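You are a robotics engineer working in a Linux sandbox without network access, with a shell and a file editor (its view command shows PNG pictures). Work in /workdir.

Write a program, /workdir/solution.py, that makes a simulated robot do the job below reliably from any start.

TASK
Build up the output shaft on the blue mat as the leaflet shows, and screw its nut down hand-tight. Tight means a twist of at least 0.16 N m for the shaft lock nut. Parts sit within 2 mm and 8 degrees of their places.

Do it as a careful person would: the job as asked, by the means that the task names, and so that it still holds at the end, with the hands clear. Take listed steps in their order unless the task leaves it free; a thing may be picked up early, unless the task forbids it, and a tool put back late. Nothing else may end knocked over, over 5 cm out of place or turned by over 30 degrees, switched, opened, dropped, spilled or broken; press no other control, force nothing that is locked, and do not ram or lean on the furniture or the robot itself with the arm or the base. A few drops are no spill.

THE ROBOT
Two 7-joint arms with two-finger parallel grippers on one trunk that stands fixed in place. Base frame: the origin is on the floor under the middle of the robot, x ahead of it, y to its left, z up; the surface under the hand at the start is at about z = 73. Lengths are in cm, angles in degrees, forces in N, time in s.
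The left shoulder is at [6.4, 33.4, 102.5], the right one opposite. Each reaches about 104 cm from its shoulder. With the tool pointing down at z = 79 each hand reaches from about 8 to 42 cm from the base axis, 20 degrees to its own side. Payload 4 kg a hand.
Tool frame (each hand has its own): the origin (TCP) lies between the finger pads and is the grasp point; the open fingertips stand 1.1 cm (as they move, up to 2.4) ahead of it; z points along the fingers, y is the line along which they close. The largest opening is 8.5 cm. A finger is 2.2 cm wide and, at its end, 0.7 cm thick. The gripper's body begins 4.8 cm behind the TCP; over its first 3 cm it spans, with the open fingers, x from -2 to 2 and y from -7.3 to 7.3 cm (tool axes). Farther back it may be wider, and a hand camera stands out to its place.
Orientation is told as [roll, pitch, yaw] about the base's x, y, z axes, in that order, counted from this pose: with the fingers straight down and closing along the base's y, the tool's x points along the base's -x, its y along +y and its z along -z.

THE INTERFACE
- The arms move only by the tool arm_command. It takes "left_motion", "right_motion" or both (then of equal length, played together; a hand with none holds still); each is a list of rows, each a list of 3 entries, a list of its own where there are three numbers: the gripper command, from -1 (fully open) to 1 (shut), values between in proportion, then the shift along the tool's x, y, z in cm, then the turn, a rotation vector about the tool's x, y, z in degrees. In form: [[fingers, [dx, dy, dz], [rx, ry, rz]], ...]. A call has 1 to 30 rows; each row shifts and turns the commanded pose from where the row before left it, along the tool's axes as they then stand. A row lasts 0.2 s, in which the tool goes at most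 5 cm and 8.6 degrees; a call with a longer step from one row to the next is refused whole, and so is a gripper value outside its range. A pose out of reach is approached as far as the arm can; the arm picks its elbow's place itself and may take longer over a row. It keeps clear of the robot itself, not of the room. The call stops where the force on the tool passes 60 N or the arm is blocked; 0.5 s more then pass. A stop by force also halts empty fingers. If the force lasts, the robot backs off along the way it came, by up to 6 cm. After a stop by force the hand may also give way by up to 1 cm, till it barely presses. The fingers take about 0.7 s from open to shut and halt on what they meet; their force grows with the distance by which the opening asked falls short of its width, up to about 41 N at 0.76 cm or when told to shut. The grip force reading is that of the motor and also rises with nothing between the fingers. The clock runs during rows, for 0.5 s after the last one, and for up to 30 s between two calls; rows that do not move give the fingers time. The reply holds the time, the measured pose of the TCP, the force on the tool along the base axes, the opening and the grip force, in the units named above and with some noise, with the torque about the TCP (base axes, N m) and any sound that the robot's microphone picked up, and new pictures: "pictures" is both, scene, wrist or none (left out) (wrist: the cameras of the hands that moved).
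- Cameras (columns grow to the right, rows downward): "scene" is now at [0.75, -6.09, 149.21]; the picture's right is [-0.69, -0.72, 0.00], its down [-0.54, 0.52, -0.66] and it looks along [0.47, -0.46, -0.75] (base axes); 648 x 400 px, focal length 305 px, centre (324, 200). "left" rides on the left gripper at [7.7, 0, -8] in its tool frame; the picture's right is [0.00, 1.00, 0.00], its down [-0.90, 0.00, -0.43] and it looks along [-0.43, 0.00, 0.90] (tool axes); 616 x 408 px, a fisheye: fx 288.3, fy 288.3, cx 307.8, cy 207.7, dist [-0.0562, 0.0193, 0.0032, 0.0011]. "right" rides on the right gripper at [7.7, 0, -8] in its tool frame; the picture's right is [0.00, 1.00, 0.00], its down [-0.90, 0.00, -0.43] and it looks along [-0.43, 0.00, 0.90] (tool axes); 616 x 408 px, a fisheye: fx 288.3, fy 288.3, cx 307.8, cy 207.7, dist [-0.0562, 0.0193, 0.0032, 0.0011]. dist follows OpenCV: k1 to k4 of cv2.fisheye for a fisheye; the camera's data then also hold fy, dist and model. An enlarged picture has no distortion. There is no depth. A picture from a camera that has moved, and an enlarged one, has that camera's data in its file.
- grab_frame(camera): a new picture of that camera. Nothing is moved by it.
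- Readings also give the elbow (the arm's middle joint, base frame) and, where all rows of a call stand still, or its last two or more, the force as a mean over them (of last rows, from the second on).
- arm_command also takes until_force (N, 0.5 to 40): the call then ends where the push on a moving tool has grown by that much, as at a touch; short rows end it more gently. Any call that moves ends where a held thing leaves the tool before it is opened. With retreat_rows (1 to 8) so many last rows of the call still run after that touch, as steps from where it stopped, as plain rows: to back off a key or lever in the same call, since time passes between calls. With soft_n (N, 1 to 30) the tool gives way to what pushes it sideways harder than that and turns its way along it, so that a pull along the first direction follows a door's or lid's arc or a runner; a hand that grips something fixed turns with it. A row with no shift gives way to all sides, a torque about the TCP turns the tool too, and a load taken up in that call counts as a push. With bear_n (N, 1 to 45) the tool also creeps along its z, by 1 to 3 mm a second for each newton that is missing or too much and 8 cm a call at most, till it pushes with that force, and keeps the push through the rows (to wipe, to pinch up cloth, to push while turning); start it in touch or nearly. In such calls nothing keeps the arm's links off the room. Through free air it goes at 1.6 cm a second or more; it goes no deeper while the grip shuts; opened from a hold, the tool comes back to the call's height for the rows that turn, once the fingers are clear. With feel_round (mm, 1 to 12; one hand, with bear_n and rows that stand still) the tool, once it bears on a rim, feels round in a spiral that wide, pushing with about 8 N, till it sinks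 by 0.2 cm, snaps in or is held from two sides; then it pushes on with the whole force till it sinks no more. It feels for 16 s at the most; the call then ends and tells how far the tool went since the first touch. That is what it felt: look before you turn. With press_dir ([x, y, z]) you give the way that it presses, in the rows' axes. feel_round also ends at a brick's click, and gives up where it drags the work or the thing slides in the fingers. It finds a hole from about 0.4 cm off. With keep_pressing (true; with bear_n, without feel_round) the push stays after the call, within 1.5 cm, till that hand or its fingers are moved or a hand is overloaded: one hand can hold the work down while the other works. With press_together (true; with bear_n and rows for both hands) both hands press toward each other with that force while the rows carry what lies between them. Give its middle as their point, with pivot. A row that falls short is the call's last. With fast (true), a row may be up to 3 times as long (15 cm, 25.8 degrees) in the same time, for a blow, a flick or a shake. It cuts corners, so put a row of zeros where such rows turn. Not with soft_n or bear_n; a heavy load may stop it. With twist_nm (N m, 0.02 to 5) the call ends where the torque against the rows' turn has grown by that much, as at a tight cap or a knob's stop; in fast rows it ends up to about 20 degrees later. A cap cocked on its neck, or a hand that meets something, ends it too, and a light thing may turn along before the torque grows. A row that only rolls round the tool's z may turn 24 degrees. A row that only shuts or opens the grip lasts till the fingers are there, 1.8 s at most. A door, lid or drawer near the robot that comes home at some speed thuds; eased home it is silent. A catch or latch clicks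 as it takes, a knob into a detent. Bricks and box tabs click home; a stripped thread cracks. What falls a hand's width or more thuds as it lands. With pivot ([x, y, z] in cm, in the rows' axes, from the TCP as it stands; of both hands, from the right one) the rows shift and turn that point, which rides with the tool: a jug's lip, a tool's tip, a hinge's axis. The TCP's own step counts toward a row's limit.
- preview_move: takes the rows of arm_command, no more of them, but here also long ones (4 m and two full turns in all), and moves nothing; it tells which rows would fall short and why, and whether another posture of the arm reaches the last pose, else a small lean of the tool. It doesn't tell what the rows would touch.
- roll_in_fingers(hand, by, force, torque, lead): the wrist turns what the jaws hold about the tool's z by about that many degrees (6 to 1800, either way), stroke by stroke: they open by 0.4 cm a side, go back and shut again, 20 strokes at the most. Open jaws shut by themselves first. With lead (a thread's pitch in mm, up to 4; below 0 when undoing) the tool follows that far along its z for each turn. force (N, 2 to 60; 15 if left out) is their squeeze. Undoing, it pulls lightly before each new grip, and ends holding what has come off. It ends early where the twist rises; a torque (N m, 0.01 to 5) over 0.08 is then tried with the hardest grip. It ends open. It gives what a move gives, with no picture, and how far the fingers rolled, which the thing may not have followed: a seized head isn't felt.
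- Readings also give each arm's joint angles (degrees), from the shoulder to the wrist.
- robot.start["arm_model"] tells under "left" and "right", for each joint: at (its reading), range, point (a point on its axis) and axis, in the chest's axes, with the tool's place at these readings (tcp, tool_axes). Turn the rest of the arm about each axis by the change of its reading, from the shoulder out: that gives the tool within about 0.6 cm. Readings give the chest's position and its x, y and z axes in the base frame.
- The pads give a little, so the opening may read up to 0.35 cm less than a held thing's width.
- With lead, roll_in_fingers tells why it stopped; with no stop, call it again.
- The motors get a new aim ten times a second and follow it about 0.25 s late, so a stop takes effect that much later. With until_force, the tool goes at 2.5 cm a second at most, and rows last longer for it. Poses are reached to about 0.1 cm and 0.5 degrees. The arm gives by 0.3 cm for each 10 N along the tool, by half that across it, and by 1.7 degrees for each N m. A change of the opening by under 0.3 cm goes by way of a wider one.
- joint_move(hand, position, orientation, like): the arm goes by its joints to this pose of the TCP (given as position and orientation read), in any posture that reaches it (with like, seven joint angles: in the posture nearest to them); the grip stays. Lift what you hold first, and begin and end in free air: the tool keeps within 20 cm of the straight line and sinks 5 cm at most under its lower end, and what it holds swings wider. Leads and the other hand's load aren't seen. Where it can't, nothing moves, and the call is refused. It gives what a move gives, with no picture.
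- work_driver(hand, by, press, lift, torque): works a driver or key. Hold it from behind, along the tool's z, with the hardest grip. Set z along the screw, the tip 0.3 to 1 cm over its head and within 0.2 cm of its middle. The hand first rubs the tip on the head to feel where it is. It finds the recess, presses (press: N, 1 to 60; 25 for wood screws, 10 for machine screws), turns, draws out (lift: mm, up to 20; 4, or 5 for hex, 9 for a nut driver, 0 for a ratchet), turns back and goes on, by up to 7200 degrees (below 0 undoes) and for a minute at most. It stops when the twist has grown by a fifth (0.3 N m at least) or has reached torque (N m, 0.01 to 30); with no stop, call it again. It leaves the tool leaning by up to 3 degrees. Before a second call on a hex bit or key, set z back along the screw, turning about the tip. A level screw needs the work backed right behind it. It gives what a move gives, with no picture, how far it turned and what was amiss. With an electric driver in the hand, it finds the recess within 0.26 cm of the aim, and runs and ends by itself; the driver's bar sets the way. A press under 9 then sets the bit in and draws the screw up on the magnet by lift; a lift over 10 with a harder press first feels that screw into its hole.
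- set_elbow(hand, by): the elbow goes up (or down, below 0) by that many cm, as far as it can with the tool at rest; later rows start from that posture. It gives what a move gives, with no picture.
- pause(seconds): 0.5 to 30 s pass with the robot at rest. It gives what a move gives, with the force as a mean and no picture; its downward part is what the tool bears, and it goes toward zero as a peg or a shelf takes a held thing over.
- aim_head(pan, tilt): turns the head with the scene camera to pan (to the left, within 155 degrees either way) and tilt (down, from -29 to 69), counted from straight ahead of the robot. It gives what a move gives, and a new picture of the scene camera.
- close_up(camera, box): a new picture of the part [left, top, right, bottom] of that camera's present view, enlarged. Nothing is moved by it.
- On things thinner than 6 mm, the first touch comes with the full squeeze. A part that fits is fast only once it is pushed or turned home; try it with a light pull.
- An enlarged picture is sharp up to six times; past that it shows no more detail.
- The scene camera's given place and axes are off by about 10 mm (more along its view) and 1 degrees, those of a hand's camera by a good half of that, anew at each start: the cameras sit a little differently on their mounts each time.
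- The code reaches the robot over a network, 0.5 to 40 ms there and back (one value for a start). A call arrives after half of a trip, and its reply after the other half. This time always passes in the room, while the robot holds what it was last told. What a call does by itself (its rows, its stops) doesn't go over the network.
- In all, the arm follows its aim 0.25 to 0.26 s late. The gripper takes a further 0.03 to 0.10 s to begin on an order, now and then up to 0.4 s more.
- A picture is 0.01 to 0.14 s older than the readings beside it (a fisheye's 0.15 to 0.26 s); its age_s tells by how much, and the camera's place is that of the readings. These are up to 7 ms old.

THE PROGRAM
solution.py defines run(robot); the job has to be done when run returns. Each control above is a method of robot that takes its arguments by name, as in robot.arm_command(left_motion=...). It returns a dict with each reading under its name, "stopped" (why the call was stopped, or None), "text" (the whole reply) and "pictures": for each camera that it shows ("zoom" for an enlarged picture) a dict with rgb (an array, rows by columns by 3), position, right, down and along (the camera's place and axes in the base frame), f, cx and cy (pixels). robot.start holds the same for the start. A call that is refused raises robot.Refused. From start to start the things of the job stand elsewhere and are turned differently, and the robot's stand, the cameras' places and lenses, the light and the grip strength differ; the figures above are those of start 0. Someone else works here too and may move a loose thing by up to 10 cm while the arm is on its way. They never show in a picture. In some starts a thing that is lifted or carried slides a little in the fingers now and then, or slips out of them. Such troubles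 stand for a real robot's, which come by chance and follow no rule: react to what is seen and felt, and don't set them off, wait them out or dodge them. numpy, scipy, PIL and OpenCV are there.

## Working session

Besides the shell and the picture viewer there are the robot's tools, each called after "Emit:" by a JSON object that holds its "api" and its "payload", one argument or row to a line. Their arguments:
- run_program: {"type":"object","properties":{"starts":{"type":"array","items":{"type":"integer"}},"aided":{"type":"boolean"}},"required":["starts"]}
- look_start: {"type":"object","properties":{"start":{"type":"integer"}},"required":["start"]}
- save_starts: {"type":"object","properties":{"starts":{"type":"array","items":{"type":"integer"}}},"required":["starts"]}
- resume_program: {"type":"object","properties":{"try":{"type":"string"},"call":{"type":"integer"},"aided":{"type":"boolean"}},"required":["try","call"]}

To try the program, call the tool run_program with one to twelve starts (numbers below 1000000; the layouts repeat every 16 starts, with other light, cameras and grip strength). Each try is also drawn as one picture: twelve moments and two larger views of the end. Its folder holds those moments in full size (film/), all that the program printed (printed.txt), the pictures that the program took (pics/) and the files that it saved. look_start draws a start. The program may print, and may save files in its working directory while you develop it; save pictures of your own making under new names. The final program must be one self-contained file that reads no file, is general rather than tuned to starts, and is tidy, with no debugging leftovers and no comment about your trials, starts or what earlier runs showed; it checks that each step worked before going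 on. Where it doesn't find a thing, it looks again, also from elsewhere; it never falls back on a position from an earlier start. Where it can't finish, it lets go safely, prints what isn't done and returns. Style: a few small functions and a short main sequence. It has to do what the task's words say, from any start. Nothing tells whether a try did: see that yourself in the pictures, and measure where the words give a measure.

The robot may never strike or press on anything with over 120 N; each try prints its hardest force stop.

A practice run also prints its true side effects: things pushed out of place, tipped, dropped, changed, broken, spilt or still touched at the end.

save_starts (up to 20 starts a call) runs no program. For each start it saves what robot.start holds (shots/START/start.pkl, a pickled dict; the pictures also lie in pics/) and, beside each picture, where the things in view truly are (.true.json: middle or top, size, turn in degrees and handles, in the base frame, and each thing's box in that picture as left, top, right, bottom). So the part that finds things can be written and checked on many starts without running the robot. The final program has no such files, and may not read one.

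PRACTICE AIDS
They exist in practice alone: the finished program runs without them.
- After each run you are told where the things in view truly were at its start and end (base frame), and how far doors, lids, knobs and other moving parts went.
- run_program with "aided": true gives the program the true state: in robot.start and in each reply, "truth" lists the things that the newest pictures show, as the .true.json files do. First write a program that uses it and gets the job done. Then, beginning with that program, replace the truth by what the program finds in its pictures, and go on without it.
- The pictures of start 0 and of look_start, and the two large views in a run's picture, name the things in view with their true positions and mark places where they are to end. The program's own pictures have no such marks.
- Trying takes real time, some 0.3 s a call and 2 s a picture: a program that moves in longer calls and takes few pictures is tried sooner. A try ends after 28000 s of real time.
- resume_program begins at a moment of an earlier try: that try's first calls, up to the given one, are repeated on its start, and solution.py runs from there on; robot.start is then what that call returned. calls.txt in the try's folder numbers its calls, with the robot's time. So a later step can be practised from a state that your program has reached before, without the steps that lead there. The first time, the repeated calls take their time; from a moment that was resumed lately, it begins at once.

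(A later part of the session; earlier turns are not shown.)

```bash
cd /workdir && for r in 029_start2 029_start6; do echo == $r; grep -v "^   #\|^     \|^$\|^STATE\|  END\|  FIT" runs/$r/printed.txt | cut -c1-230; done | head -330
```

```text
== 029_start2
BENCH [ 48.3  -51.48  73.  ] -44.99999999999997 (array([ 56.54, -62.34,  73.5 ]), np.float64(21.372302461363397), np.float64(-44.99999999999997)) (np.float64(-35.426047579527406), np.float64(35.53211791254266))
  FELT 95.6111685013431
SURVEY 18 of 18 
PICK bearing cone [ 58.47 -39.76  73.01] right 290 [  46.   32.   36.   92.   42.   63. -106.] clear 1.9
  HOVER [ 58.58 -39.74  73.01] shift [0.11 0.02 0.  ] [(1.12, 'bronze t'), (2.6, 'bearing ')] [('shaft bearing cone', [58.6, -39.8, 73.8], -161.0, 0)]
  INSPECT [ 58.59 -39.69  76.98] shift [0.03 0.05 0.  ] phase -10.0 gain 0.91 dz -0.05 mid z 77.83 [('shaft bearing cone', [58.6, -39.8, 77.8], -161.0, 0)]
  INSPECT [ 47.75 -50.54  96.83] shift [-0.02  0.02  0.  ] phase 25.0 gain 0.74 dz -0.05 mid z 97.68 [('shaft bearing cone', [47.7, -50.7, 97.7], 174.0, 0)]
  LOWERED [-0.01  0.02  6.56]
  LOWERED [0.04 0.01 4.01]
PICK bronze thrust ring [ 25.67 -73.89  73.01] right 200 [ -20.   40.   29.   75.   31.   94. -118.] clear 0.9
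  HOVER [ 25.79 -73.88  73.01] shift [0.11 0.02 0.  ] [(1.44, 'bearing '), (3.55, 'bronze t')] [('bronze thrust ring', [25.8, -74.0, 73.4], -146.0, 0)]
  INSPECT [ 25.81 -73.87  76.95] shift [0.02 0.02 0.  ] phase 20.0 gain 1.06 dz -0.01 mid z 77.35 [('bronze thrust ring', [25.8, -73.9, 77.3], -146.0, 0)]
  INSPECT [ 47.8  -50.47  96.82] shift [0.08 0.06 0.  ] phase 5.0 gain 1.04 dz -0.12 mid z 97.22 [('bronze thrust ring', [47.8, -50.6, 97.1], -101.0, 2)]
  LOWERED [0.02 0.03 8.41]
  LOWERED [ 0.06 -0.01  5.79]
PICK needle cage [ 60.36 -19.06  73.01] right 310 [  53.   33.   17.   84.   49.   71. -109.] clear 1.7
  HOVER [ 60.48 -19.09  73.01] shift [ 0.11 -0.03  0.  ] [(0.58, 'bright d'), (2.42, 'needle c')] [('needle cage', [60.5, -19.1, 74.1], 40.0, 0)]
  INSPECT [ 60.44 -18.94  76.96] shift [0.02 0.02 0.  ] phase 10.0 gain 0.84 dz -0.26 mid z 78.06 [('needle cage', [60.4, -19.0, 78.1], 40.0, 0)]
  INSPECT [ 47.66 -50.32  96.8 ] shift [-0.05  0.11  0.  ] phase -30.0 gain 0.75 dz -0.26 mid z 97.90 [('needle cage', [47.7, -50.4, 97.9], 6.0, 0)]
  LOWERED [-0.04 -0.03  9.06]
  LOWERED [0.   0.06 6.46]
PICK red-marked gear [ 39.61 -41.1   73.01] right 260 [  63.   32.   57.  102.   26.   79. -116.] clear 2.1
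  HOVER [ 39.69 -41.08  73.01] shift [0.08 0.02 0.  ] [(0.84, 'brass sy'), (3.08, 'red-mark')] [('red-marked gear', [39.7, -41.2, 74.1], 168.0, 0)]
  INSPECT [ 39.7  -41.07  77.  ] shift [0.03 0.02 0.  ] phase 20.0 gain 0.87 dz 0.06 mid z 78.10 [('red-marked gear', [39.7, -41.2, 78.1], 168.0, 0)]
  INSPECT [ 47.83 -50.45  96.81] shift [0.06 0.   0.  ] phase -25.0 gain 0.73 dz 0.09 mid z 97.91 [('red-marked gear', [47.8, -50.5, 97.9], -177.0, 0)]
  LOWERED [ 0.   -0.1   9.01]
  LOWERED [ 0.01 -0.02  6.5 ]
PICK brass synchro ring [ 70.48 -34.64  73.01] right 310 [  21.   33.   -0.   84.   63.   61. -103.] clear 1.8
  HOVER [ 70.59 -34.64  73.01] shift [0.11 0.   0.  ] [(0.86, 'black di'), (2.68, 'brass sy')] [('brass synchro ring', [70.6, -34.7, 73.4], -148.0, 0)]
  INSPECT [ 70.68 -34.66  76.97] shift [0.06 0.05 0.  ] phase 10.0 gain 1.23 dz -0.03 mid z 77.37 [('brass synchro ring', [70.7, -34.8, 77.4], -148.0, 0)]
  INSPECT [ 47.64 -50.64  96.82] shift [-0.11 -0.11  0.  ] phase 15.0 gain 1.14 dz -0.07 mid z 97.22 [('brass synchro ring', [47.6, -50.7, 97.2], 152.0, 1)]
  LOWERED [-0.03 -0.13 10.36]
  LOWERED [0.03 0.02 7.95]
PICK dark synchro hub [ 51.96 -24.99  73.01] right 280 [  48.   37.   16.   77.   39.   93. -121.] clear 2.2
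  HOVER [ 51.99 -24.99  73.01] shift [0.03 0.   0.  ] [(-0.83, 'bright d'), (1.28, 'dark syn')] [('dark synchro hub', [52.0, -25.1, 73.8], 163.0, 0)]
  INSPECT [ 52.12 -24.99  76.97] shift [ 0.06 -0.02  0.  ] phase -17.6 gain 1.10 dz 0.01 mid z 77.77 [('dark synchro hub', [52.1, -25.1, 77.8], 163.0, 0)]
  INSPECT [ 47.7  -50.51  96.79] shift [-0.03 -0.02  0.  ] phase -15.3 gain 0.99 dz 0.04 mid z 97.59 [('dark synchro hub', [47.7, -50.6, 97.6], 165.0, 0)]
  LOWERED [-0.   -0.03 11.44]
  LOWERED [ 0.02 -0.02  8.71]
PICK shift sleeve [ 37.26 -57.8   73.01] right 70 [-88.  43. -43.  76. -20.  98. 119.] clear 1.7
  HOVER [ 37.26 -57.91  73.01] shift [ 0.   -0.11  0.  ] [(-0.22, 'dark syn'), (2.54, 'shift sl')] [('grooved shift sleeve', [37.3, -57.9, 73.8], 118.0, 0)]
  INSPECT [ 37.22 -57.82  77.01] shift [-0.03  0.1   0.  ] phase 10.0 gain 0.80 dz 0.02 mid z 77.81 [('grooved shift sleeve', [37.3, -57.8, 77.8], 118.0, 0)]
  INSPECT [ 47.77 -50.51  96.82] shift [0.05 0.03 0.  ] phase 10.0 gain 0.73 dz 0.08 mid z 97.62 [('grooved shift sleeve', [47.8, -50.5, 97.6], 118.0, 0)]
  LOWERED [-0.04 -0.03 11.33]
  LOWERED [-0.01 -0.05  8.69]
PICK needle cage [ 36.28 -72.65  73.01] right 20 [-105.   34.  -34.   88.  -38.   73.  110.] clear 1.9
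  HOVER [ 36.36 -72.67  73.01] shift [ 0.08 -0.02  0.  ] [(0.76, 'bright d'), (2.7, 'needle c')] [('needle cage', [36.4, -72.7, 74.1], -171.0, 0)]
  INSPECT [ 36.4  -72.61  76.97] shift [-0.02  0.08  0.  ] phase 20.0 gain 0.75 dz -0.23 mid z 78.07 [('needle cage', [36.4, -72.7, 78.1], -171.0, 0)]
  INSPECT [ 47.76 -50.51  96.78] shift [0.03 0.   0.  ] phase -20.0 gain 0.62 dz -0.17 mid z 97.88 [('needle cage', [47.8, -50.6, 97.9], -151.0, 0)]
  LOWERED [-0.03  0.04 12.85]
  LOWERED [-0.01  0.03 10.33]
PICK brass synchro ring [ 22.44 -57.81  73.01] right 50 [-124.   35.  -53.   96.  -19.   93.  124.] clear 1.6
  HOVER [ 22.46 -57.89  73.01] shift [ 0.02 -0.08  0.  ] [(0.95, 'black di'), (2.38, 'brass sy')] [('brass synchro ring', [22.5, -57.9, 73.4], 10.0, 0)]
  INSPECT [ 22.48 -57.87  77.  ] shift [0.02 0.1  0.  ] phase -10.0 gain 1.17 dz 0.00 mid z 77.40 [('brass synchro ring', [22.5, -57.9, 77.4], 10.0, 0)]
  INSPECT [ 47.73 -50.49  96.8 ] shift [-0.03  0.03  0.  ] phase -20.0 gain 1.08 dz 0.00 mid z 97.20 [('brass synchro ring', [47.8, -50.5, 97.2], 0.0, 0)]
  LOWERED [-0.08 -0.04 12.78]
  LOWERED [-0.12 -0.06 10.33]
PICK blue-marked gear [ 31.04 -49.87  73.01] right 60 [-112.   32.  -58.  103.  -23.   85.  120.] clear 4.0
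  HOVER [ 31.12 -49.89  73.01] shift [ 0.08 -0.02  0.  ] [(2.85, 'bearing '), (4.12, 'blue-mar')] [('blue-marked gear', [31.1, -50.0, 74.1], 14.0, 0)]
  INSPECT [ 31.14 -49.92  76.99] shift [-0.05  0.    0.  ] phase 0.0 gain 0.99 dz 0.09 mid z 78.09 [('blue-marked gear', [31.1, -50.0, 78.1], 14.0, 0)]
  INSPECT [ 47.7  -50.47  96.84] shift [-0.02 -0.02  0.  ] phase -20.0 gain 0.84 dz -0.01 mid z 97.94 [('blue-marked gear', [47.7, -50.5, 97.9], -6.0, 0)]
  LOWERED [-0.06  0.03 12.71]
  LOWERED [ 0.01  0.05 10.31]
PICK black distance ring [ 66.46 -42.97  73.01] right 50 [-35.  35.  -0.  79. -59.  72. 108.] clear 1.5
  HOVER [ 66.52 -42.99  73.01] shift [ 0.06 -0.02  0.  ] [(1.03, 'dark syn'), (2.82, 'black di')] [('wide black distance ring', [66.5, -43.1, 73.4], 39.0, 0)]
  INSPECT [ 66.49 -43.01  76.93] shift [ 0.   -0.03  0.  ] phase -10.0 gain 1.07 dz 0.04 mid z 77.33 [('wide black distance ring', [66.5, -43.1, 77.3], 39.0, 0)]
  INSPECT [ 47.71 -50.49  96.81] shift [0.02 0.   0.  ] phase 0.0 gain 0.86 dz 0.04 mid z 97.21 [('wide black distance ring', [47.7, -50.5, 97.2], 49.0, 0)]
  LOWERED [-0.01  0.03 14.99]
  LOWERED [-0.01  0.02 12.55]
PICK green-marked gear [ 30.12 -64.56  73.01] right 50 [-100.   38.  -31.   81.  -28.   97.  124.] clear 2.2
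  HOVER [ 30.25 -64.56  73.01] shift [0.13 0.   0.  ] [(2.25, 'bright d'), (3.36, 'green-ma')] [('green-marked gear', [30.2, -64.6, 73.7], -25.0, 0)]
  INSPECT [ 30.21 -64.47  76.98] shift [-0.11  0.03  0.  ] phase -24.4 gain 1.20 dz -0.07 mid z 77.68 [('green-marked gear', [30.2, -64.5, 77.7], -24.0, 0)]
  INSPECT [ 47.79 -50.48  96.78] shift [0.02 0.   0.  ] phase -17.5 gain 1.02 dz -0.10 mid z 97.48 [('green-marked gear', [47.8, -50.5, 97.4], -15.0, 0)]
  LOWERED [-0.   0.  15.9]
  LOWERED [ 0.   -0.   13.36]
PICK bright distance collar [ 33.17 -81.09  73.01] right 270 [ -93.   34.  -80.  115.   94.   79. -114.] clear 2.8
  HOVER [ 33.25 -81.12  73.01] shift [ 0.08 -0.03  0.  ] [(1.68, 'green-ma'), (2.78, 'bright d')] [('bright distance collar', [33.3, -81.2, 73.5], 158.0, 0)]
  INSPECT [ 33.33 -81.13  76.94] shift [0.03 0.03 0.  ] phase -30.0 gain 0.54 dz 0.00 mid z 77.49 [('bright distance collar', [33.3, -81.2, 77.5], 158.0, 0)]
  INSPECT [ 47.65 -50.56  96.86] shift [-0.05 -0.06  0.  ] phase 15.0 gain 0.75 dz 0.00 mid z 97.41 [('bright distance collar', [47.6, -50.6, 97.4], 143.0, 1)]
  LOWERED [-0.03 -0.05 17.34]
  LOWERED [-0.03 -0.04 14.7 ]
PICK yellow-marked gear [ 46.28 -30.    73.01] right 270 [  56.   35.   33.   86.   30.   90. -121.] clear 9.0
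  HOVER [ 46.36 -30.01  73.01] shift [ 0.08 -0.02  0.  ] [(2.03, 'bright d'), (2.33, 'yellow-m')] [('yellow-marked gear', [46.4, -30.1, 73.7], -44.0, 0)]
  INSPECT [ 46.34 -29.99  77.04] shift [0. 0. 0.] phase 15.8 gain 0.73 dz 0.04 mid z 77.74 [('yellow-marked gear', [46.3, -30.1, 77.7], -44.0, 0)]
  INSPECT [ 47.74 -50.57  96.79] shift [ 0.   -0.02  0.  ] phase -16.4 gain 0.60 dz 0.10 mid z 97.49 [('yellow-marked gear', [47.7, -50.6, 97.5], -75.0, 0)]
  LOWERED [ 0.05  0.02 18.38]
  LOWERED [ 0.05  0.02 15.82]
PICK white-marked gear [ 62.61 -30.46  73.01] right 300 [  41.   33.   17.   85.   50.   69. -108.] clear 6.4
  HOVER [ 62.64 -30.49  73.01] shift [ 0.03 -0.03  0.  ] [(0.0, 'white-ma'), (0.61, 'dark syn')] [('white-marked gear', [62.7, -30.5, 73.7], 39.0, 0)]
SURVEY 4 of 4 
PICK white-marked gear [ 62.56 -30.46  73.01] right 330 [ -25.   35.  -76.  111.   94.   81. -114.] clear 9.3
  HOVER [ 62.62 -30.44  73.01] shift [0.06 0.02 0.  ] [(0.0, 'white-ma'), (0.67, 'dark syn')] [('white-marked gear', [62.7, -30.5, 73.7], 39.0, 0)]
SURVEY 3 of 4 
STRAY (array([ 62.63, -30.4 ,  73.01]), 4.174208641052246, 4.126776695251465, np.float64(-108.43509674072266)) [('white-marked gear', [62.7, -30.5, 73.7], 39.0, 0)]
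FREE [ 60.67 -29.49  73.06] -59.99999999999999 [  35.59   36.33    0.     92.67   70.93   81.71 -128.59]
  LOWERED [13.86 19.38  2.02]
the white-marked gear is not found upright
SURVEY 4 of 4 
PICK white-marked gear [ 61.37 -30.79  73.01] right 90 [-24.  46.  -0.  59. -50. 100. 116.] clear 1.9
  HOVER [ 61.43 -30.86  73.01] shift [ 0.06 -0.06  0.  ] [(1.48, 'bright d'), (2.12, 'white-ma')] [('white-marked gear', [61.4, -30.9, 73.7], -14.0, 180)]
  INSPECT [ 61.46 -30.79  76.99] shift [-0.02  0.    0.  ] phase -13.6 gain 1.11 dz -0.10 mid z 77.69 [('white-marked gear', [61.5, -30.8, 77.7], -14.0, 180)]
  INSPECT [ 47.75 -50.55  96.79] shift [0. 0. 0.] phase -15.0 gain 0.14 dz -0.23 mid z 97.49 [('white-marked gear', [47.7, -50.6, 97.5], -75.0, 180)]
the white-marked gear sits badly in the fingers
FREE [ 33.85 -58.78  75.29] 45.0 [-102.89   29.79  -38.45   96.47  -32.82   83.27  120.86]
  LOWERED [-13.01  -7.35  -0.01]
SURVEY 4 of 4 
PICK white-marked gear [ 34.63 -57.77  73.01] right 30 [-125.   30.  -63.  108.  -32.   66.  110.] clear 6.6
  HOVER [ 34.69 -57.89  73.01] shift [ 0.06 -0.11  0.  ] [(0.0, 'white-ma'), (0.72, 'dark syn')] [('white-marked gear', [34.7, -57.9, 73.7], -59.0, 180)]
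SURVEY 4 of 4 
PICK white-marked gear [ 34.61 -57.77  73.01] right 60 [-92.  35. -33.  85. -28.  95. 124.] clear 5.5
  HOVER [ 34.75 -57.79  73.01] shift [ 0.14 -0.02  0.  ] [(0.67, 'white-ma'), (0.78, 'dark syn')] [('white-marked gear', [34.7, -57.9, 73.7], -59.0, 180)]
  INSPECT [ 34.72 -57.77  77.04] shift [-0.06 -0.02  0.  ] phase 1.2 gain 0.83 dz 0.04 mid z 77.74 [('white-marked gear', [34.7, -57.8, 77.7], -59.0, 180)]
  INSPECT [ 47.68 -50.53  96.82] shift [0. 0. 0.] phase -15.0 gain 0.20 dz -0.13 mid z 97.52 [('white-marked gear', [47.7, -50.6, 97.5], -75.0, 180)]
the white-marked gear sits badly in the fingers
FREE [ 33.89 -58.76  75.32] 45.0 [-102.84   29.79  -38.45   96.48  -32.84   83.23  120.83]
  LOWERED [-13.1   -7.35   0.04]
SURVEY 4 of 4 
PICK white-marked gear [ 34.48 -57.89  73.01] right 250 [  45.   29.   64.  110.   33.   65. -110.] clear 1.3
  HOVER [ 34.62 -57.86  73.01] shift [0.14 0.03 0.  ] [(0.0, 'white-ma'), (0.72, 'dark syn')] [('white-marked gear', [34.6, -58.0, 73.7], -70.0, 180)]
SURVEY 4 of 4 
PICK white-marked gear [ 34.49 -57.89  73.01] right 30 [-125.   30.  -62.  108.  -32.   67.  110.] clear 6.7
  HOVER [ 34.56 -57.97  73.01] shift [ 0.06 -0.08  0.  ] [(0.51, 'bright d'), (0.74, 'dark syn')] [('white-marked gear', [34.6, -58.0, 73.7], -70.0, 180)]
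SURVEY 3 of 4 
STRAY (array([ 34.53, -57.93,  73.01]), 4.200000762939453, 4.0500030517578125, np.float64(-90.0)) [('white-marked gear', [34.6, -58.0, 73.7], -70.0, 180)]
FREE [ 31.35 -54.96  73.1 ] -120.00000000000001 [  31.51   31.52   38.1   111.21   43.08   82.29 -133.93]
  LOWERED [-17.21  -5.92   2.04]
the white-marked gear is not found upright
SURVEY 4 of 4 
PICK white-marked gear [ 31.26 -54.89  73.01] right 240 [  45.   30.   62.  108.   28.   74. -115.] clear 2.8
the white-marked gear is no longer where it was
SURVEY 4 of 4 
PICK white-marked gear [ 31.27 -54.89  73.01] right 60 [-99.  31. -37.  93. -27.  93. 127.] clear 6.7
  HOVER [ 31.37 -54.94  73.01] shift [ 0.1  -0.05  0.  ] [(0.51, 'bright d'), (1.61, 'white-ma')] [('white-marked gear', [31.4, -55.0, 73.7], -139.0, 0)]
  INSPECT [ 31.36 -54.92  77.05] shift [ 0.   -0.02  0.  ] phase -19.0 gain 1.01 dz -0.17 mid z 77.75 [('white-marked gear', [31.4, -55.0, 77.7], -139.0, 0)]
  INSPECT [ 47.73 -50.51  96.77] shift [0.05 0.02 0.  ] phase -14.3 gain 0.46 dz -0.07 mid z 97.47 [('white-marked gear', [47.7, -50.6, 97.4], -135.0, 0)]
  LOWERED [-0.03 -0.01 19.82]
  LOWERED [ 0.01  0.   17.24]
PICK bearing cone [ 44.79 -64.29  73.01] right 40 [-79.  35. -16.  82. -44.  84. 117.] clear 2.5
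  HOVER [ 44.86 -64.38  73.01] shift [ 0.06 -0.1   0.  ] [(1.29, 'bright d'), (3.11, 'bearing ')] [('shaft bearing cone', [44.9, -64.4, 73.8], 119.0, 0)]
  INSPECT [ 44.78 -64.34  76.93] shift [-0.05 -0.02  0.  ] phase -20.0 gain 0.89 dz -0.07 mid z 77.78 [('shaft bearing cone', [44.8, -64.4, 77.8], 119.0, 0)]
  INSPECT [ 47.74 -50.52  96.81] shift [0.05 0.   0.  ] phase 5.0 gain 0.80 dz -0.07 mid z 97.66 [('shaft bearing cone', [47.8, -50.5, 97.7], 144.0, 0)]
  LOWERED [ 0.08  0.01 21.3 ]
  LOWERED [ 0.03 -0.05 18.6 ]
PICK bronze thrust ring [ 17.64 -70.94  73.01] right 200 [ -15.   32.   36.   93.   33.   84. -120.] clear 0.8
  HOVER [ 17.76 -70.95  73.01] shift [ 0.11 -0.02  0.  ] [(0.85, 'yellow-m'), (3.5, 'bronze t')] []
  INSPECT [ 17.77 -70.95  76.97] shift [0.   0.05 0.  ] phase 20.0 gain 0.90 dz 0.02 mid z 77.37 []
  INSPECT [ 47.71 -50.42  96.84] shift [0.08 0.11 0.  ] phase 15.0 gain 1.01 dz -0.15 mid z 97.24 []
  LOWERED [-0.    0.04 20.39]
PICK lock nut [ 61.36 -48.7   73.01] right 294.4131732975601 [-23.  29. -37.  78.  48.  74. -86.] clear 1.9
  HOVER [ 61.41 -48.61  73.01] shift [0.05 0.1  0.  ] [(-0.13, 'dark syn'), (1.79, 'lock nut')] []
  INSPECT [ 61.42 -48.63  76.98] shift [ 0.02 -0.02  0.  ] phase 25.0 gain 1.27 dz -0.37 mid z 77.63 []
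  INSPECT [ 47.83 -50.44  96.81] shift [0.06 0.1  0.  ] phase -22.1 gain 1.16 dz 0.13 mid z 97.46 []
  LOWERED [-0.    0.02 22.34]
  STROKE False z 22.34 twist -0.00 foot [ 0.06 -0.04 22.28]
  STROKE False z 22.29 twist -0.01 foot [ 0.07 -0.09 22.3 ]
  STROKE False z 22.24 twist 0.02 foot [ 0.05 -0.13 22.19]
  STROKE False z 22.19 twist 0.00 foot [ 0.1  -0.06 22.14]
  STROKE False z 22.14 twist 0.02 foot [ 0.06 -0.14 22.15]
  STROKE False z 22.09 twist 0.03 foot [ 0.06 -0.07 22.06]
  STROKE False z 22.04 twist 0.04 foot [ 0.07 -0.1  22.07]
  STROKE False z 21.99 twist 0.03 foot [ 0.08 -0.14 22.02]
  STROKE False z 21.94 twist 0.05 foot [ 0.1  -0.12 21.87]
  STROKE False z 21.89 twist -0.01 foot [ 0.08 -0.1  21.85]
  STROKE False z 21.84 twist 0.03 foot [ 0.09 -0.08 21.84]
  STROKE False z 21.79 twist -0.02 foot [ 0.11 -0.05 21.81]
  STROKE False z 21.74 twist 0.02 foot [ 0.06 -0.14 21.78]
  STROKE False z 21.69 twist 0.02 foot [ 0.07 -0.07 21.73]
  STROKE False z 21.64 twist 0.03 foot [ 0.1 -0.1 21.7]
  STROKE False z 21.59 twist 0.00 foot [ 0.06 -0.16 21.61]
  STROKE False z 21.54 twist -0.01 foot [ 0.11 -0.06 21.55]
  STROKE False z 21.49 twist 0.03 foot [ 0.07 -0.15 21.45]
  STROKE False z 21.44 twist 0.27 foot [ 0.05 -0.1  21.5 ]
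  STROKE True z 21.39 twist 0.61 foot [ 0.04  0.02 21.37]
The shaft is built up and its nut is tight.
== 029_start6
BENCH [69.29 -1.42 73.  ] 1.1457743644714333 (array([82.81, -4.97, 73.5 ]), np.float64(21.048290217187784), np.float64(-3.8542256355285667)) (np.float64(-35.01949971962751), np.float64(35.17846947542946))
  FELT 95.5911621652804
SURVEY 18 of 18 
PICK bearing cone [ 76.19 -16.25  72.99] right 20 [ 42.  35.  52.  94. -93.  34.  83.] clear 1.4
  HOVER [ 76.27 -16.24  72.99] shift [0.08 0.02 0.  ] [(1.24, 'green-ma'), (2.49, 'bearing ')] [('shaft bearing cone', [76.4, -16.2, 73.8], 148.0, 0)]
  INSPECT [ 76.19 -16.23  76.93] shift [-0.02  0.08  0.  ] phase 20.0 gain 0.82 dz -0.01 mid z 77.78 [('shaft bearing cone', [76.3, -16.2, 77.8], 148.0, 0)]
  INSPECT [69.44 -2.03 96.72] shift [-0.03  0.    0.  ] phase -20.0 gain 0.71 dz 0.02 mid z 97.57 [('shaft bearing cone', [69.6, -2.0, 97.6], 168.0, 0)]
  LOWERED [-0.02 -0.03  6.68]
  LOWERED [-0.04  0.01  4.01]
PICK bronze thrust ring [ 70.54 -33.4   72.99] right 350 [-37.  30. -62. 108.  99.  40. -95.] clear 1.6
  HOVER [ 70.57 -33.29  72.99] shift [0.03 0.11 0.  ] [(1.06, 'bearing '), (3.85, 'bronze t')] [('bronze thrust ring', [70.7, -33.3, 73.4], -78.0, 0)]
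  INSPECT [ 70.62 -33.25  77.02] shift [0.02 0.   0.  ] phase -10.0 gain 1.27 dz 0.17 mid z 77.42 [('bronze thrust ring', [70.7, -33.3, 77.4], -78.0, 0)]
  INSPECT [69.46 -1.94 96.81] shift [0.   0.05 0.  ] phase 25.0 gain 1.08 dz 0.17 mid z 97.21 [('bronze thrust ring', [69.5, -2.0, 97.2], -43.0, 0)]
  LOWERED [-0.05 -0.02  8.56]
  LOWERED [ 0.   -0.02  5.69]
PICK needle cage [ 77.95 -25.66  72.99] right 0 [-23.  35. -52.  94.  93.  33. -82.] clear 1.5
  HOVER [ 77.98 -25.58  72.99] shift [0.03 0.08 0.  ] [(1.3, 'bright d'), (3.1, 'needle c')] [('needle cage', [78.1, -25.6, 74.1], -101.0, 0)]
  INSPECT [ 78.11 -25.53  77.04] shift [0.06 0.08 0.  ] phase 0.0 gain 0.89 dz -0.16 mid z 78.14 [('needle cage', [78.2, -25.5, 78.2], -101.0, 0)]
  INSPECT [69.49 -2.   96.82] shift [0. 0. 0.] phase 25.0 gain 0.82 dz -0.16 mid z 97.92 [('needle cage', [69.6, -2.0, 97.9], -77.0, 0)]
  LOWERED [ 0.03 -0.03  8.91]
  LOWERED [ 0.02 -0.02  6.52]
PICK red-marked gear [68.2  10.58 72.99] right 30 [ 10.  39. -47.  86.  87.  31. -73.] clear 1.1
  HOVER [68.32 10.64 72.99] shift [0.11 0.06 0.  ] [(0.99, 'brass sy'), (3.2, 'red-mark')] [('red-marked gear', [68.4, 10.6, 74.1], -164.0, 0)]
  INSPECT [68.34 10.61 77.  ] shift [-0.02 -0.03  0.  ] phase -30.0 gain 0.91 dz 0.05 mid z 78.10 [('red-marked gear', [68.4, 10.6, 78.1], -165.0, 0)]
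  INSPECT [69.48 -2.08 96.77] shift [ 0.   -0.02  0.  ] phase 15.0 gain 0.74 dz 0.08 mid z 97.87 [('red-marked gear', [69.5, -2.1, 97.9], -179.0, 0)]
  LOWERED [-0.02  0.16  9.01]
  LOWERED [0.09 0.03 7.22]
  LOWERED [-0.03  0.07  7.26]
  LOWERED [ 0.02 -0.05  7.25]
  LOWERED [0.14 0.08 6.51]
PICK brass synchro ring [ 61.6  -25.9   72.99] right 340 [ -26.   34.  -80.  115.   95.   75. -112.] clear 4.2
  HOVER [ 61.67 -25.82  72.99] shift [0.06 0.08 0.  ] [(0.89, 'black di'), (2.26, 'brass sy')] [('brass synchro ring', [61.8, -25.8, 73.4], 45.0, 0)]
  INSPECT [ 61.73 -25.86  77.07] shift [ 0.05 -0.1   0.  ] phase -20.0 gain 1.32 dz 0.02 mid z 77.47 [('brass synchro ring', [61.8, -25.9, 77.5], 45.0, 0)]
  INSPECT [69.42 -2.06 96.82] shift [0.   0.03 0.  ] phase 10.0 gain 1.19 dz 0.06 mid z 97.22 [('brass synchro ring', [69.5, -2.1, 97.2], 75.0, 0)]
  LOWERED [-0.07 -0.01 10.45]
  LOWERED [ 0.01 -0.03  7.92]
PICK dark synchro hub [58.25 21.47 72.99] right 40 [ 21.  38. -48.  88.  89.  33. -76.] clear 2.7
  HOVER [58.38 21.55 72.99] shift [0.13 0.08 0.  ] [(-0.86, 'bright d'), (1.25, 'dark syn')] [('dark synchro hub', [58.5, 21.6, 73.8], -142.0, 0)]
  INSPECT [58.34 21.56 76.99] shift [ 0.   -0.02  0.  ] phase -22.8 gain 1.03 dz 0.03 mid z 77.79 [('dark synchro hub', [58.4, 21.6, 77.8], -142.0, 0)]
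  INSPECT [69.34 -2.03 96.87] shift [-0.06 -0.05  0.  ] phase 28.7 gain 0.90 dz 0.03 mid z 97.67 [('dark synchro hub', [69.4, -2.1, 97.6], 149.0, 0)]
  LOWERED [-0.04  0.04 11.41]
  LOWERED [0.01 0.02 8.81]
PICK shift sleeve [ 66.33 -13.36  72.99] right 70 [ -6.  34.   0.  82. -62.  64. 105.] clear 1.8
  HOVER [ 66.43 -13.29  72.99] shift [0.1  0.06 0.  ] [(-0.07, 'dark syn'), (3.58, 'shift sl')] [('grooved shift sleeve', [66.5, -13.3, 73.8], 151.0, 0)]
  INSPECT [ 66.38 -13.22  77.  ] shift [-0.03  0.02  0.  ] phase 10.0 gain 1.08 dz -0.00 mid z 77.80 [('grooved shift sleeve', [66.4, -13.2, 77.8], 151.0, 0)]
  INSPECT [69.44 -2.01 96.79] shift [-0.02  0.    0.  ] phase 15.0 gain 1.11 dz 0.04 mid z 97.59 [('grooved shift sleeve', [69.5, -2.0, 97.6], 156.0, 0)]
  LOWERED [ 0.01 -0.23 11.26]
  LOWERED [ 0.04 -0.06  8.66]
PICK needle cage [54.66 28.41 72.99] right 80 [ 39.  40.   0.  71. -59.  39.  80.] clear 6.1
  HOVER [54.74 28.53 72.99] shift [0.08 0.11 0.  ] [(1.16, 'bright d'), (3.08, 'needle c')] [('needle cage', [54.9, 28.5, 74.1], 60.0, 0)]
  INSPECT [54.65 28.47 76.97] shift [-0.16 -0.02  0.  ] phase 20.0 gain 0.90 dz -0.09 mid z 78.07 [('needle cage', [54.8, 28.5, 78.1], 61.0, 1)]
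  INSPECT [69.44 -1.94 96.73] shift [ 0.05 -0.02  0.  ] phase -5.0 gain 0.66 dz -0.06 mid z 97.83 [('needle cage', [69.5, -2.0, 97.9], 36.0, 0)]
  LOWERED [-0.03  0.03 12.86]
  LOWERED [-0.01 -0.02 10.33]
PICK brass synchro ring [73.4  26.79 72.99] left 340 [ 33.  33.  56. 101. -96.  46.  95.] clear 1.7
  HOVER [73.54 26.95 72.99] shift [ 0.14  0.16 -0.  ] [(0.86, 'black di'), (2.92, 'brass sy')] [('brass synchro ring', [73.6, 26.9, 73.4], -102.0, 0)]
  INSPECT [73.6  26.94 77.01] shift [ 0.03 -0.08  0.  ] phase -20.0 gain 1.23 dz 0.06 mid z 77.41 [('brass synchro ring', [73.7, 26.9, 77.4], -101.0, 0)]
  INSPECT [69.44 -1.92 96.85] shift [-0.03  0.02  0.  ] phase 15.0 gain 1.20 dz 0.02 mid z 97.25 [('brass synchro ring', [69.5, -2.0, 97.3], -126.0, 0)]
  LOWERED [ 0.02 -0.04 12.91]
  LOWERED [ 0.11  0.02 10.33]
PICK blue-marked gear [ 55.99 -12.    72.99] left 290 [ 51.  31.  37.  95. -87.  53. 101.] clear 4.8
  HOVER [ 56.04 -11.88  72.99] shift [ 0.05  0.11 -0.  ] [(2.96, 'bearing '), (4.04, 'blue-mar')] [('blue-marked gear', [56.2, -11.9, 74.1], 28.0, 0)]
  INSPECT [ 55.93 -11.89  76.91] shift [-0.11  0.    0.  ] phase -10.0 gain 0.90 dz 0.04 mid z 78.01 [('blue-marked gear', [56.0, -11.9, 78.0], 27.0, 0)]
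  INSPECT [69.44 -1.93 96.75] shift [0.03 0.02 0.  ] phase 10.0 gain 0.86 dz -0.00 mid z 97.85 [('blue-marked gear', [69.5, -2.0, 97.8], 47.0, 0)]
  LOWERED [ 0.12  0.   12.79]
  LOWERED [ 0.02  0.03 10.33]
PICK black distance ring [74.64 20.23 72.99] left 10 [ -2.  31. -37.  94.  88.  44. -96.] clear 1.7
  HOVER [74.78 20.39 72.99] shift [ 0.14  0.16 -0.  ] [(1.09, 'dark syn'), (2.58, 'black di')] [('wide black distance ring', [74.9, 20.3, 73.4], 94.0, 0)]
  INSPECT [74.85 20.41 76.99] shift [0. 0. 0.] phase 10.0 gain 0.93 dz -0.38 mid z 77.39 [('wide black distance ring', [74.9, 20.5, 77.4], 91.0, 1)]
the black distance ring sits badly in the fingers
FREE [57.24 21.06 75.32] -90.0 [-14.68  35.4    0.    79.11 -52.5   87.19 118.21]
  LOWERED [-12.16  21.7    0.01]
SURVEY 8 of 8 
PICK black distance ring [57.09 19.55 72.99] right 40 [ 18.  36. -51.  92.  92.  33. -80.] clear 2.8
  HOVER [57.2  19.68 72.99] shift [0.11 0.13 0.  ] [(1.1, 'dark syn'), (2.64, 'black di')] [('wide black distance ring', [57.2, 19.7, 73.4], -10.0, 0)]
  INSPECT [57.16 19.71 76.98] shift [-0.06 -0.02  0.  ] phase -20.0 gain 0.97 dz -0.12 mid z 77.38 [('wide black distance ring', [57.2, 19.7, 77.4], -10.0, 0)]
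  INSPECT [69.45 -1.98 96.76] shift [0. 0. 0.] phase 10.0 gain 0.73 dz -0.12 mid z 97.16 [('wide black distance ring', [69.5, -2.0, 97.2], -39.0, 0)]
  LOWERED [ 0.01  0.02 15.11]
  LOWERED [ 0.04 -0.02 12.53]
PICK green-marked gear [ 69.8  -24.8   72.99] right 340 [ -13.   33.  -56.  101.   93.   62. -104.] clear 6.5
  HOVER [ 69.88 -24.68  72.99] shift [0.08 0.11 0.  ] [(2.15, 'bright d'), (3.26, 'green-ma')] [('green-marked gear', [69.9, -24.7, 73.7], 16.0, 0)]
  INSPECT [ 69.87 -24.69  77.03] shift [-0.06 -0.03  0.  ] phase 16.4 gain 1.13 dz -0.02 mid z 77.73 [('green-marked gear', [70.0, -24.7, 77.7], 16.0, 0)]
  INSPECT [69.38 -1.93 96.81] shift [-0.02  0.    0.  ] phase -28.4 gain 1.07 dz -0.06 mid z 97.51 [('green-marked gear', [69.4, -1.9, 97.5], 31.0, 0)]
  LOWERED [ 0.01 -0.03 15.69]
  LOWERED [ 0.02 -0.02 13.32]
PICK bright distance collar [ 79.09 -35.08  72.99] right 320 [ 16.  38.  -0.  75.  62.  50. -91.] clear 2.2
  HOVER [ 79.15 -34.94  72.99] shift [0.06 0.14 0.  ] [(1.85, 'green-ma'), (2.94, 'bright d')] [('bright distance collar', [79.2, -35.0, 73.5], 164.0, 0)]
  INSPECT [ 79.11 -34.91  76.98] shift [0.   0.06 0.  ] phase 20.0 gain 0.71 dz 0.05 mid z 77.53 [('bright distance collar', [79.2, -34.9, 77.5], 163.0, 0)]
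the right arm fell short of its aim (stopped (right hand): the held thing left the tool; the commanded pose is now the measured one)
FEEL bright distance collar 14.7 False
SURVEY 6 of 6 
PICK bright distance collar [ 78.72 -35.3   72.99] right 320 [ 16.  37.  -0.  76.  63.  50. -92.] clear 2.0
  HOVER [ 78.75 -35.2   72.99] shift [0.03 0.1  0.  ] [(1.77, 'green-ma'), (2.83, 'bright d')] [('bright distance collar', [78.8, -35.2, 73.5], 134.0, 0)]
  INSPECT [ 78.75 -35.21  76.98] shift [ 0.02 -0.08  0.  ] phase 20.0 gain 0.58 dz -0.21 mid z 77.53 [('bright distance collar', [78.8, -35.2, 77.6], 133.0, 0)]
  INSPECT [69.43 -1.96 96.78] shift [-0.02  0.03  0.  ] phase -5.0 gain 0.82 dz 0.09 mid z 97.33 [('bright distance collar', [69.5, -2.0, 97.4], 168.0, 1)]
  LOWERED [ 0.03 -0.05 17.4 ]
  LOWERED [ 0.04 -0.04 14.7 ]
PICK yellow-marked gear [58.99  8.9  72.99] right 0 [  47.   32.  -17.   87.   75.   56. -102.] clear 5.1
  HOVER [59.07  8.99 72.99] shift [0.08 0.1  0.  ] [(2.0, 'bright d'), (2.57, 'yellow-m')] [('yellow-marked gear', [59.2, 9.0, 73.7], 32.0, 0)]
  INSPECT [59.16  8.99 76.99] shift [0.03 0.06 0.  ] phase -27.5 gain 0.79 dz 0.07 mid z 77.69 [('yellow-marked gear', [59.2, 9.0, 77.7], 33.0, 0)]
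  INSPECT [69.42 -1.93 96.8 ] shift [ 0.   -0.02  0.  ] phase -28.9 gain 0.77 dz 0.07 mid z 97.50 [('yellow-marked gear', [69.5, -2.0, 97.5], 31.0, 0)]
  LOWERED [-0.02  0.01 18.32]
  LOWERED [ 0.05 -0.   15.82]
PICK white-marked gear [66.09 27.55 72.99] right 30 [ 46.  46. -13.  60.  56.  32. -58.] clear 1.5
  HOVER [66.23 27.58 72.99] shift [0.14 0.03 0.  ] [(0.46, 'bright d'), (1.39, 'white-ma')] [('white-marked gear', [66.3, 27.6, 73.7], 52.0, 0)]
  INSPECT [66.26 27.63 76.98] shift [0.   0.08 0.  ] phase -8.3 gain 1.07 dz 0.13 mid z 77.68 [('white-marked gear', [66.3, 27.6, 77.7], 52.0, 0)]
  INSPECT [69.47 -1.95 96.75] shift [ 0.02 -0.02  0.  ] phase 27.3 gain 0.86 dz 0.10 mid z 97.45 [('white-marked gear', [69.5, -2.0, 97.5], 28.0, 1)]
  LOWERED [ 0.02 -0.01 19.86]
  LOWERED [-0.01 -0.03 17.22]
PICK bearing cone [67.52 19.08 72.99] right 30 [ 29.  40. -30.  75.  74.  30. -68.] clear 7.5
  HOVER [67.55 19.12 72.99] shift [0.03 0.05 0.  ] [(1.16, 'bronze t'), (2.62, 'bearing ')] [('shaft bearing cone', [67.7, 19.2, 73.8], -141.0, 0)]
  INSPECT [67.54 19.17 76.96] shift [0.   0.05 0.  ] phase -30.0 gain 0.83 dz 0.00 mid z 77.81 [('shaft bearing cone', [67.7, 19.2, 77.8], -141.0, 0)]
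  INSPECT [69.42 -2.02 96.81] shift [ 0.02 -0.06  0.  ] phase -10.0 gain 0.69 dz 0.00 mid z 97.66 [('shaft bearing cone', [69.5, -2.0, 97.7], 179.0, 0)]
  LOWERED [-0.02 -0.03 21.35]
  LOWERED [-0.01  0.03 18.61]
PICK bronze thrust ring [ 63.16 -36.94  72.99] right 290 [  24.   35.   -0.   80.   56.   79. -113.] clear 1.5
  HOVER [ 63.24 -36.82  72.99] shift [0.08 0.13 0.  ] [(1.41, 'bearing '), (3.53, 'bronze t')] []
  INSPECT [ 63.19 -36.87  76.93] shift [-0.02  0.02  0.  ] phase -10.0 gain 1.33 dz -0.01 mid z 77.33 []
  INSPECT [69.52 -1.92 96.71] shift [0.06 0.06 0.  ] phase -20.0 gain 1.11 dz 0.02 mid z 97.11 []
  LOWERED [-0.01 -0.01 20.42]
PICK lock nut [77.62 10.78 72.99] left 307.7436470938151 [ 12.  48.  12.  39. -32.  74.  50.] clear 3.0
the lock nut is no longer where it was
SURVEY 1 of 1 
PICK lock nut [69.95 15.36 72.99] left 5.664828090350909 [ -3.  36. -48.  72.  50.  64. -54.] clear 7.3
  HOVER [70.07 15.51 72.99] shift [0.11 0.14 0.  ] [(-0.06, 'dark syn'), (1.45, 'lock nut')] []
  INSPECT [70.1  15.54 76.98] shift [0.   0.14 0.  ] phase -22.9 gain 1.34 dz 0.24 mid z 77.63 []
  INSPECT [69.41 -1.95 96.77] shift [ 0.   -0.03  0.  ] phase -4.3 gain 1.07 dz -0.20 mid z 97.42 []
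  LOWERED [-0.04 -0.   22.15]
  STROKE False z 22.15 twist -0.03 foot [ 0.18  0.03 22.11]
  STROKE False z 22.10 twist 0.01 foot [ 0.16  0.04 22.09]
  STROKE False z 22.05 twist -0.00 foot [ 0.18  0.   21.98]
  STROKE False z 22.00 twist 0.04 foot [ 0.16  0.04 21.92]
  STROKE False z 21.95 twist 0.05 foot [ 0.14  0.04 21.82]
  STROKE False z 21.90 twist 0.00 foot [ 0.16  0.04 21.82]
  STROKE False z 21.85 twist 0.03 foot [ 0.16 -0.   21.79]
  STROKE False z 21.80 twist -0.03 foot [ 0.16 -0.05 21.73]
  STROKE False z 21.75 twist 0.04 foot [ 0.14  0.05 21.64]
  STROKE False z 21.70 twist 0.02 foot [ 0.13 -0.01 21.65]
  STROKE False z 21.65 twist -0.01 foot [ 0.17  0.03 21.56]
  STROKE False z 21.60 twist 0.05 foot [ 0.14  0.06 21.52]
  STROKE False z 21.55 twist -0.02 foot [ 0.15 -0.06 21.56]
  STROKE False z 21.50 twist 0.06 foot [ 0.16  0.01 21.41]
  STROKE False z 21.45 twist 0.02 foot [ 0.15  0.01 21.33]
  STROKE False z 21.40 twist 0.03 foot [ 0.15  0.01 21.32]
  STROKE False z 21.35 twist 0.03 foot [ 0.15 -0.03 21.25]
  STROKE False z 21.30 twist 0.29 foot [ 0.16  0.03 21.22]
  STROKE True z 21.25 twist 0.46 foot [-0.03  0.03 21.22]
The shaft is built up and its nut is tight.
```

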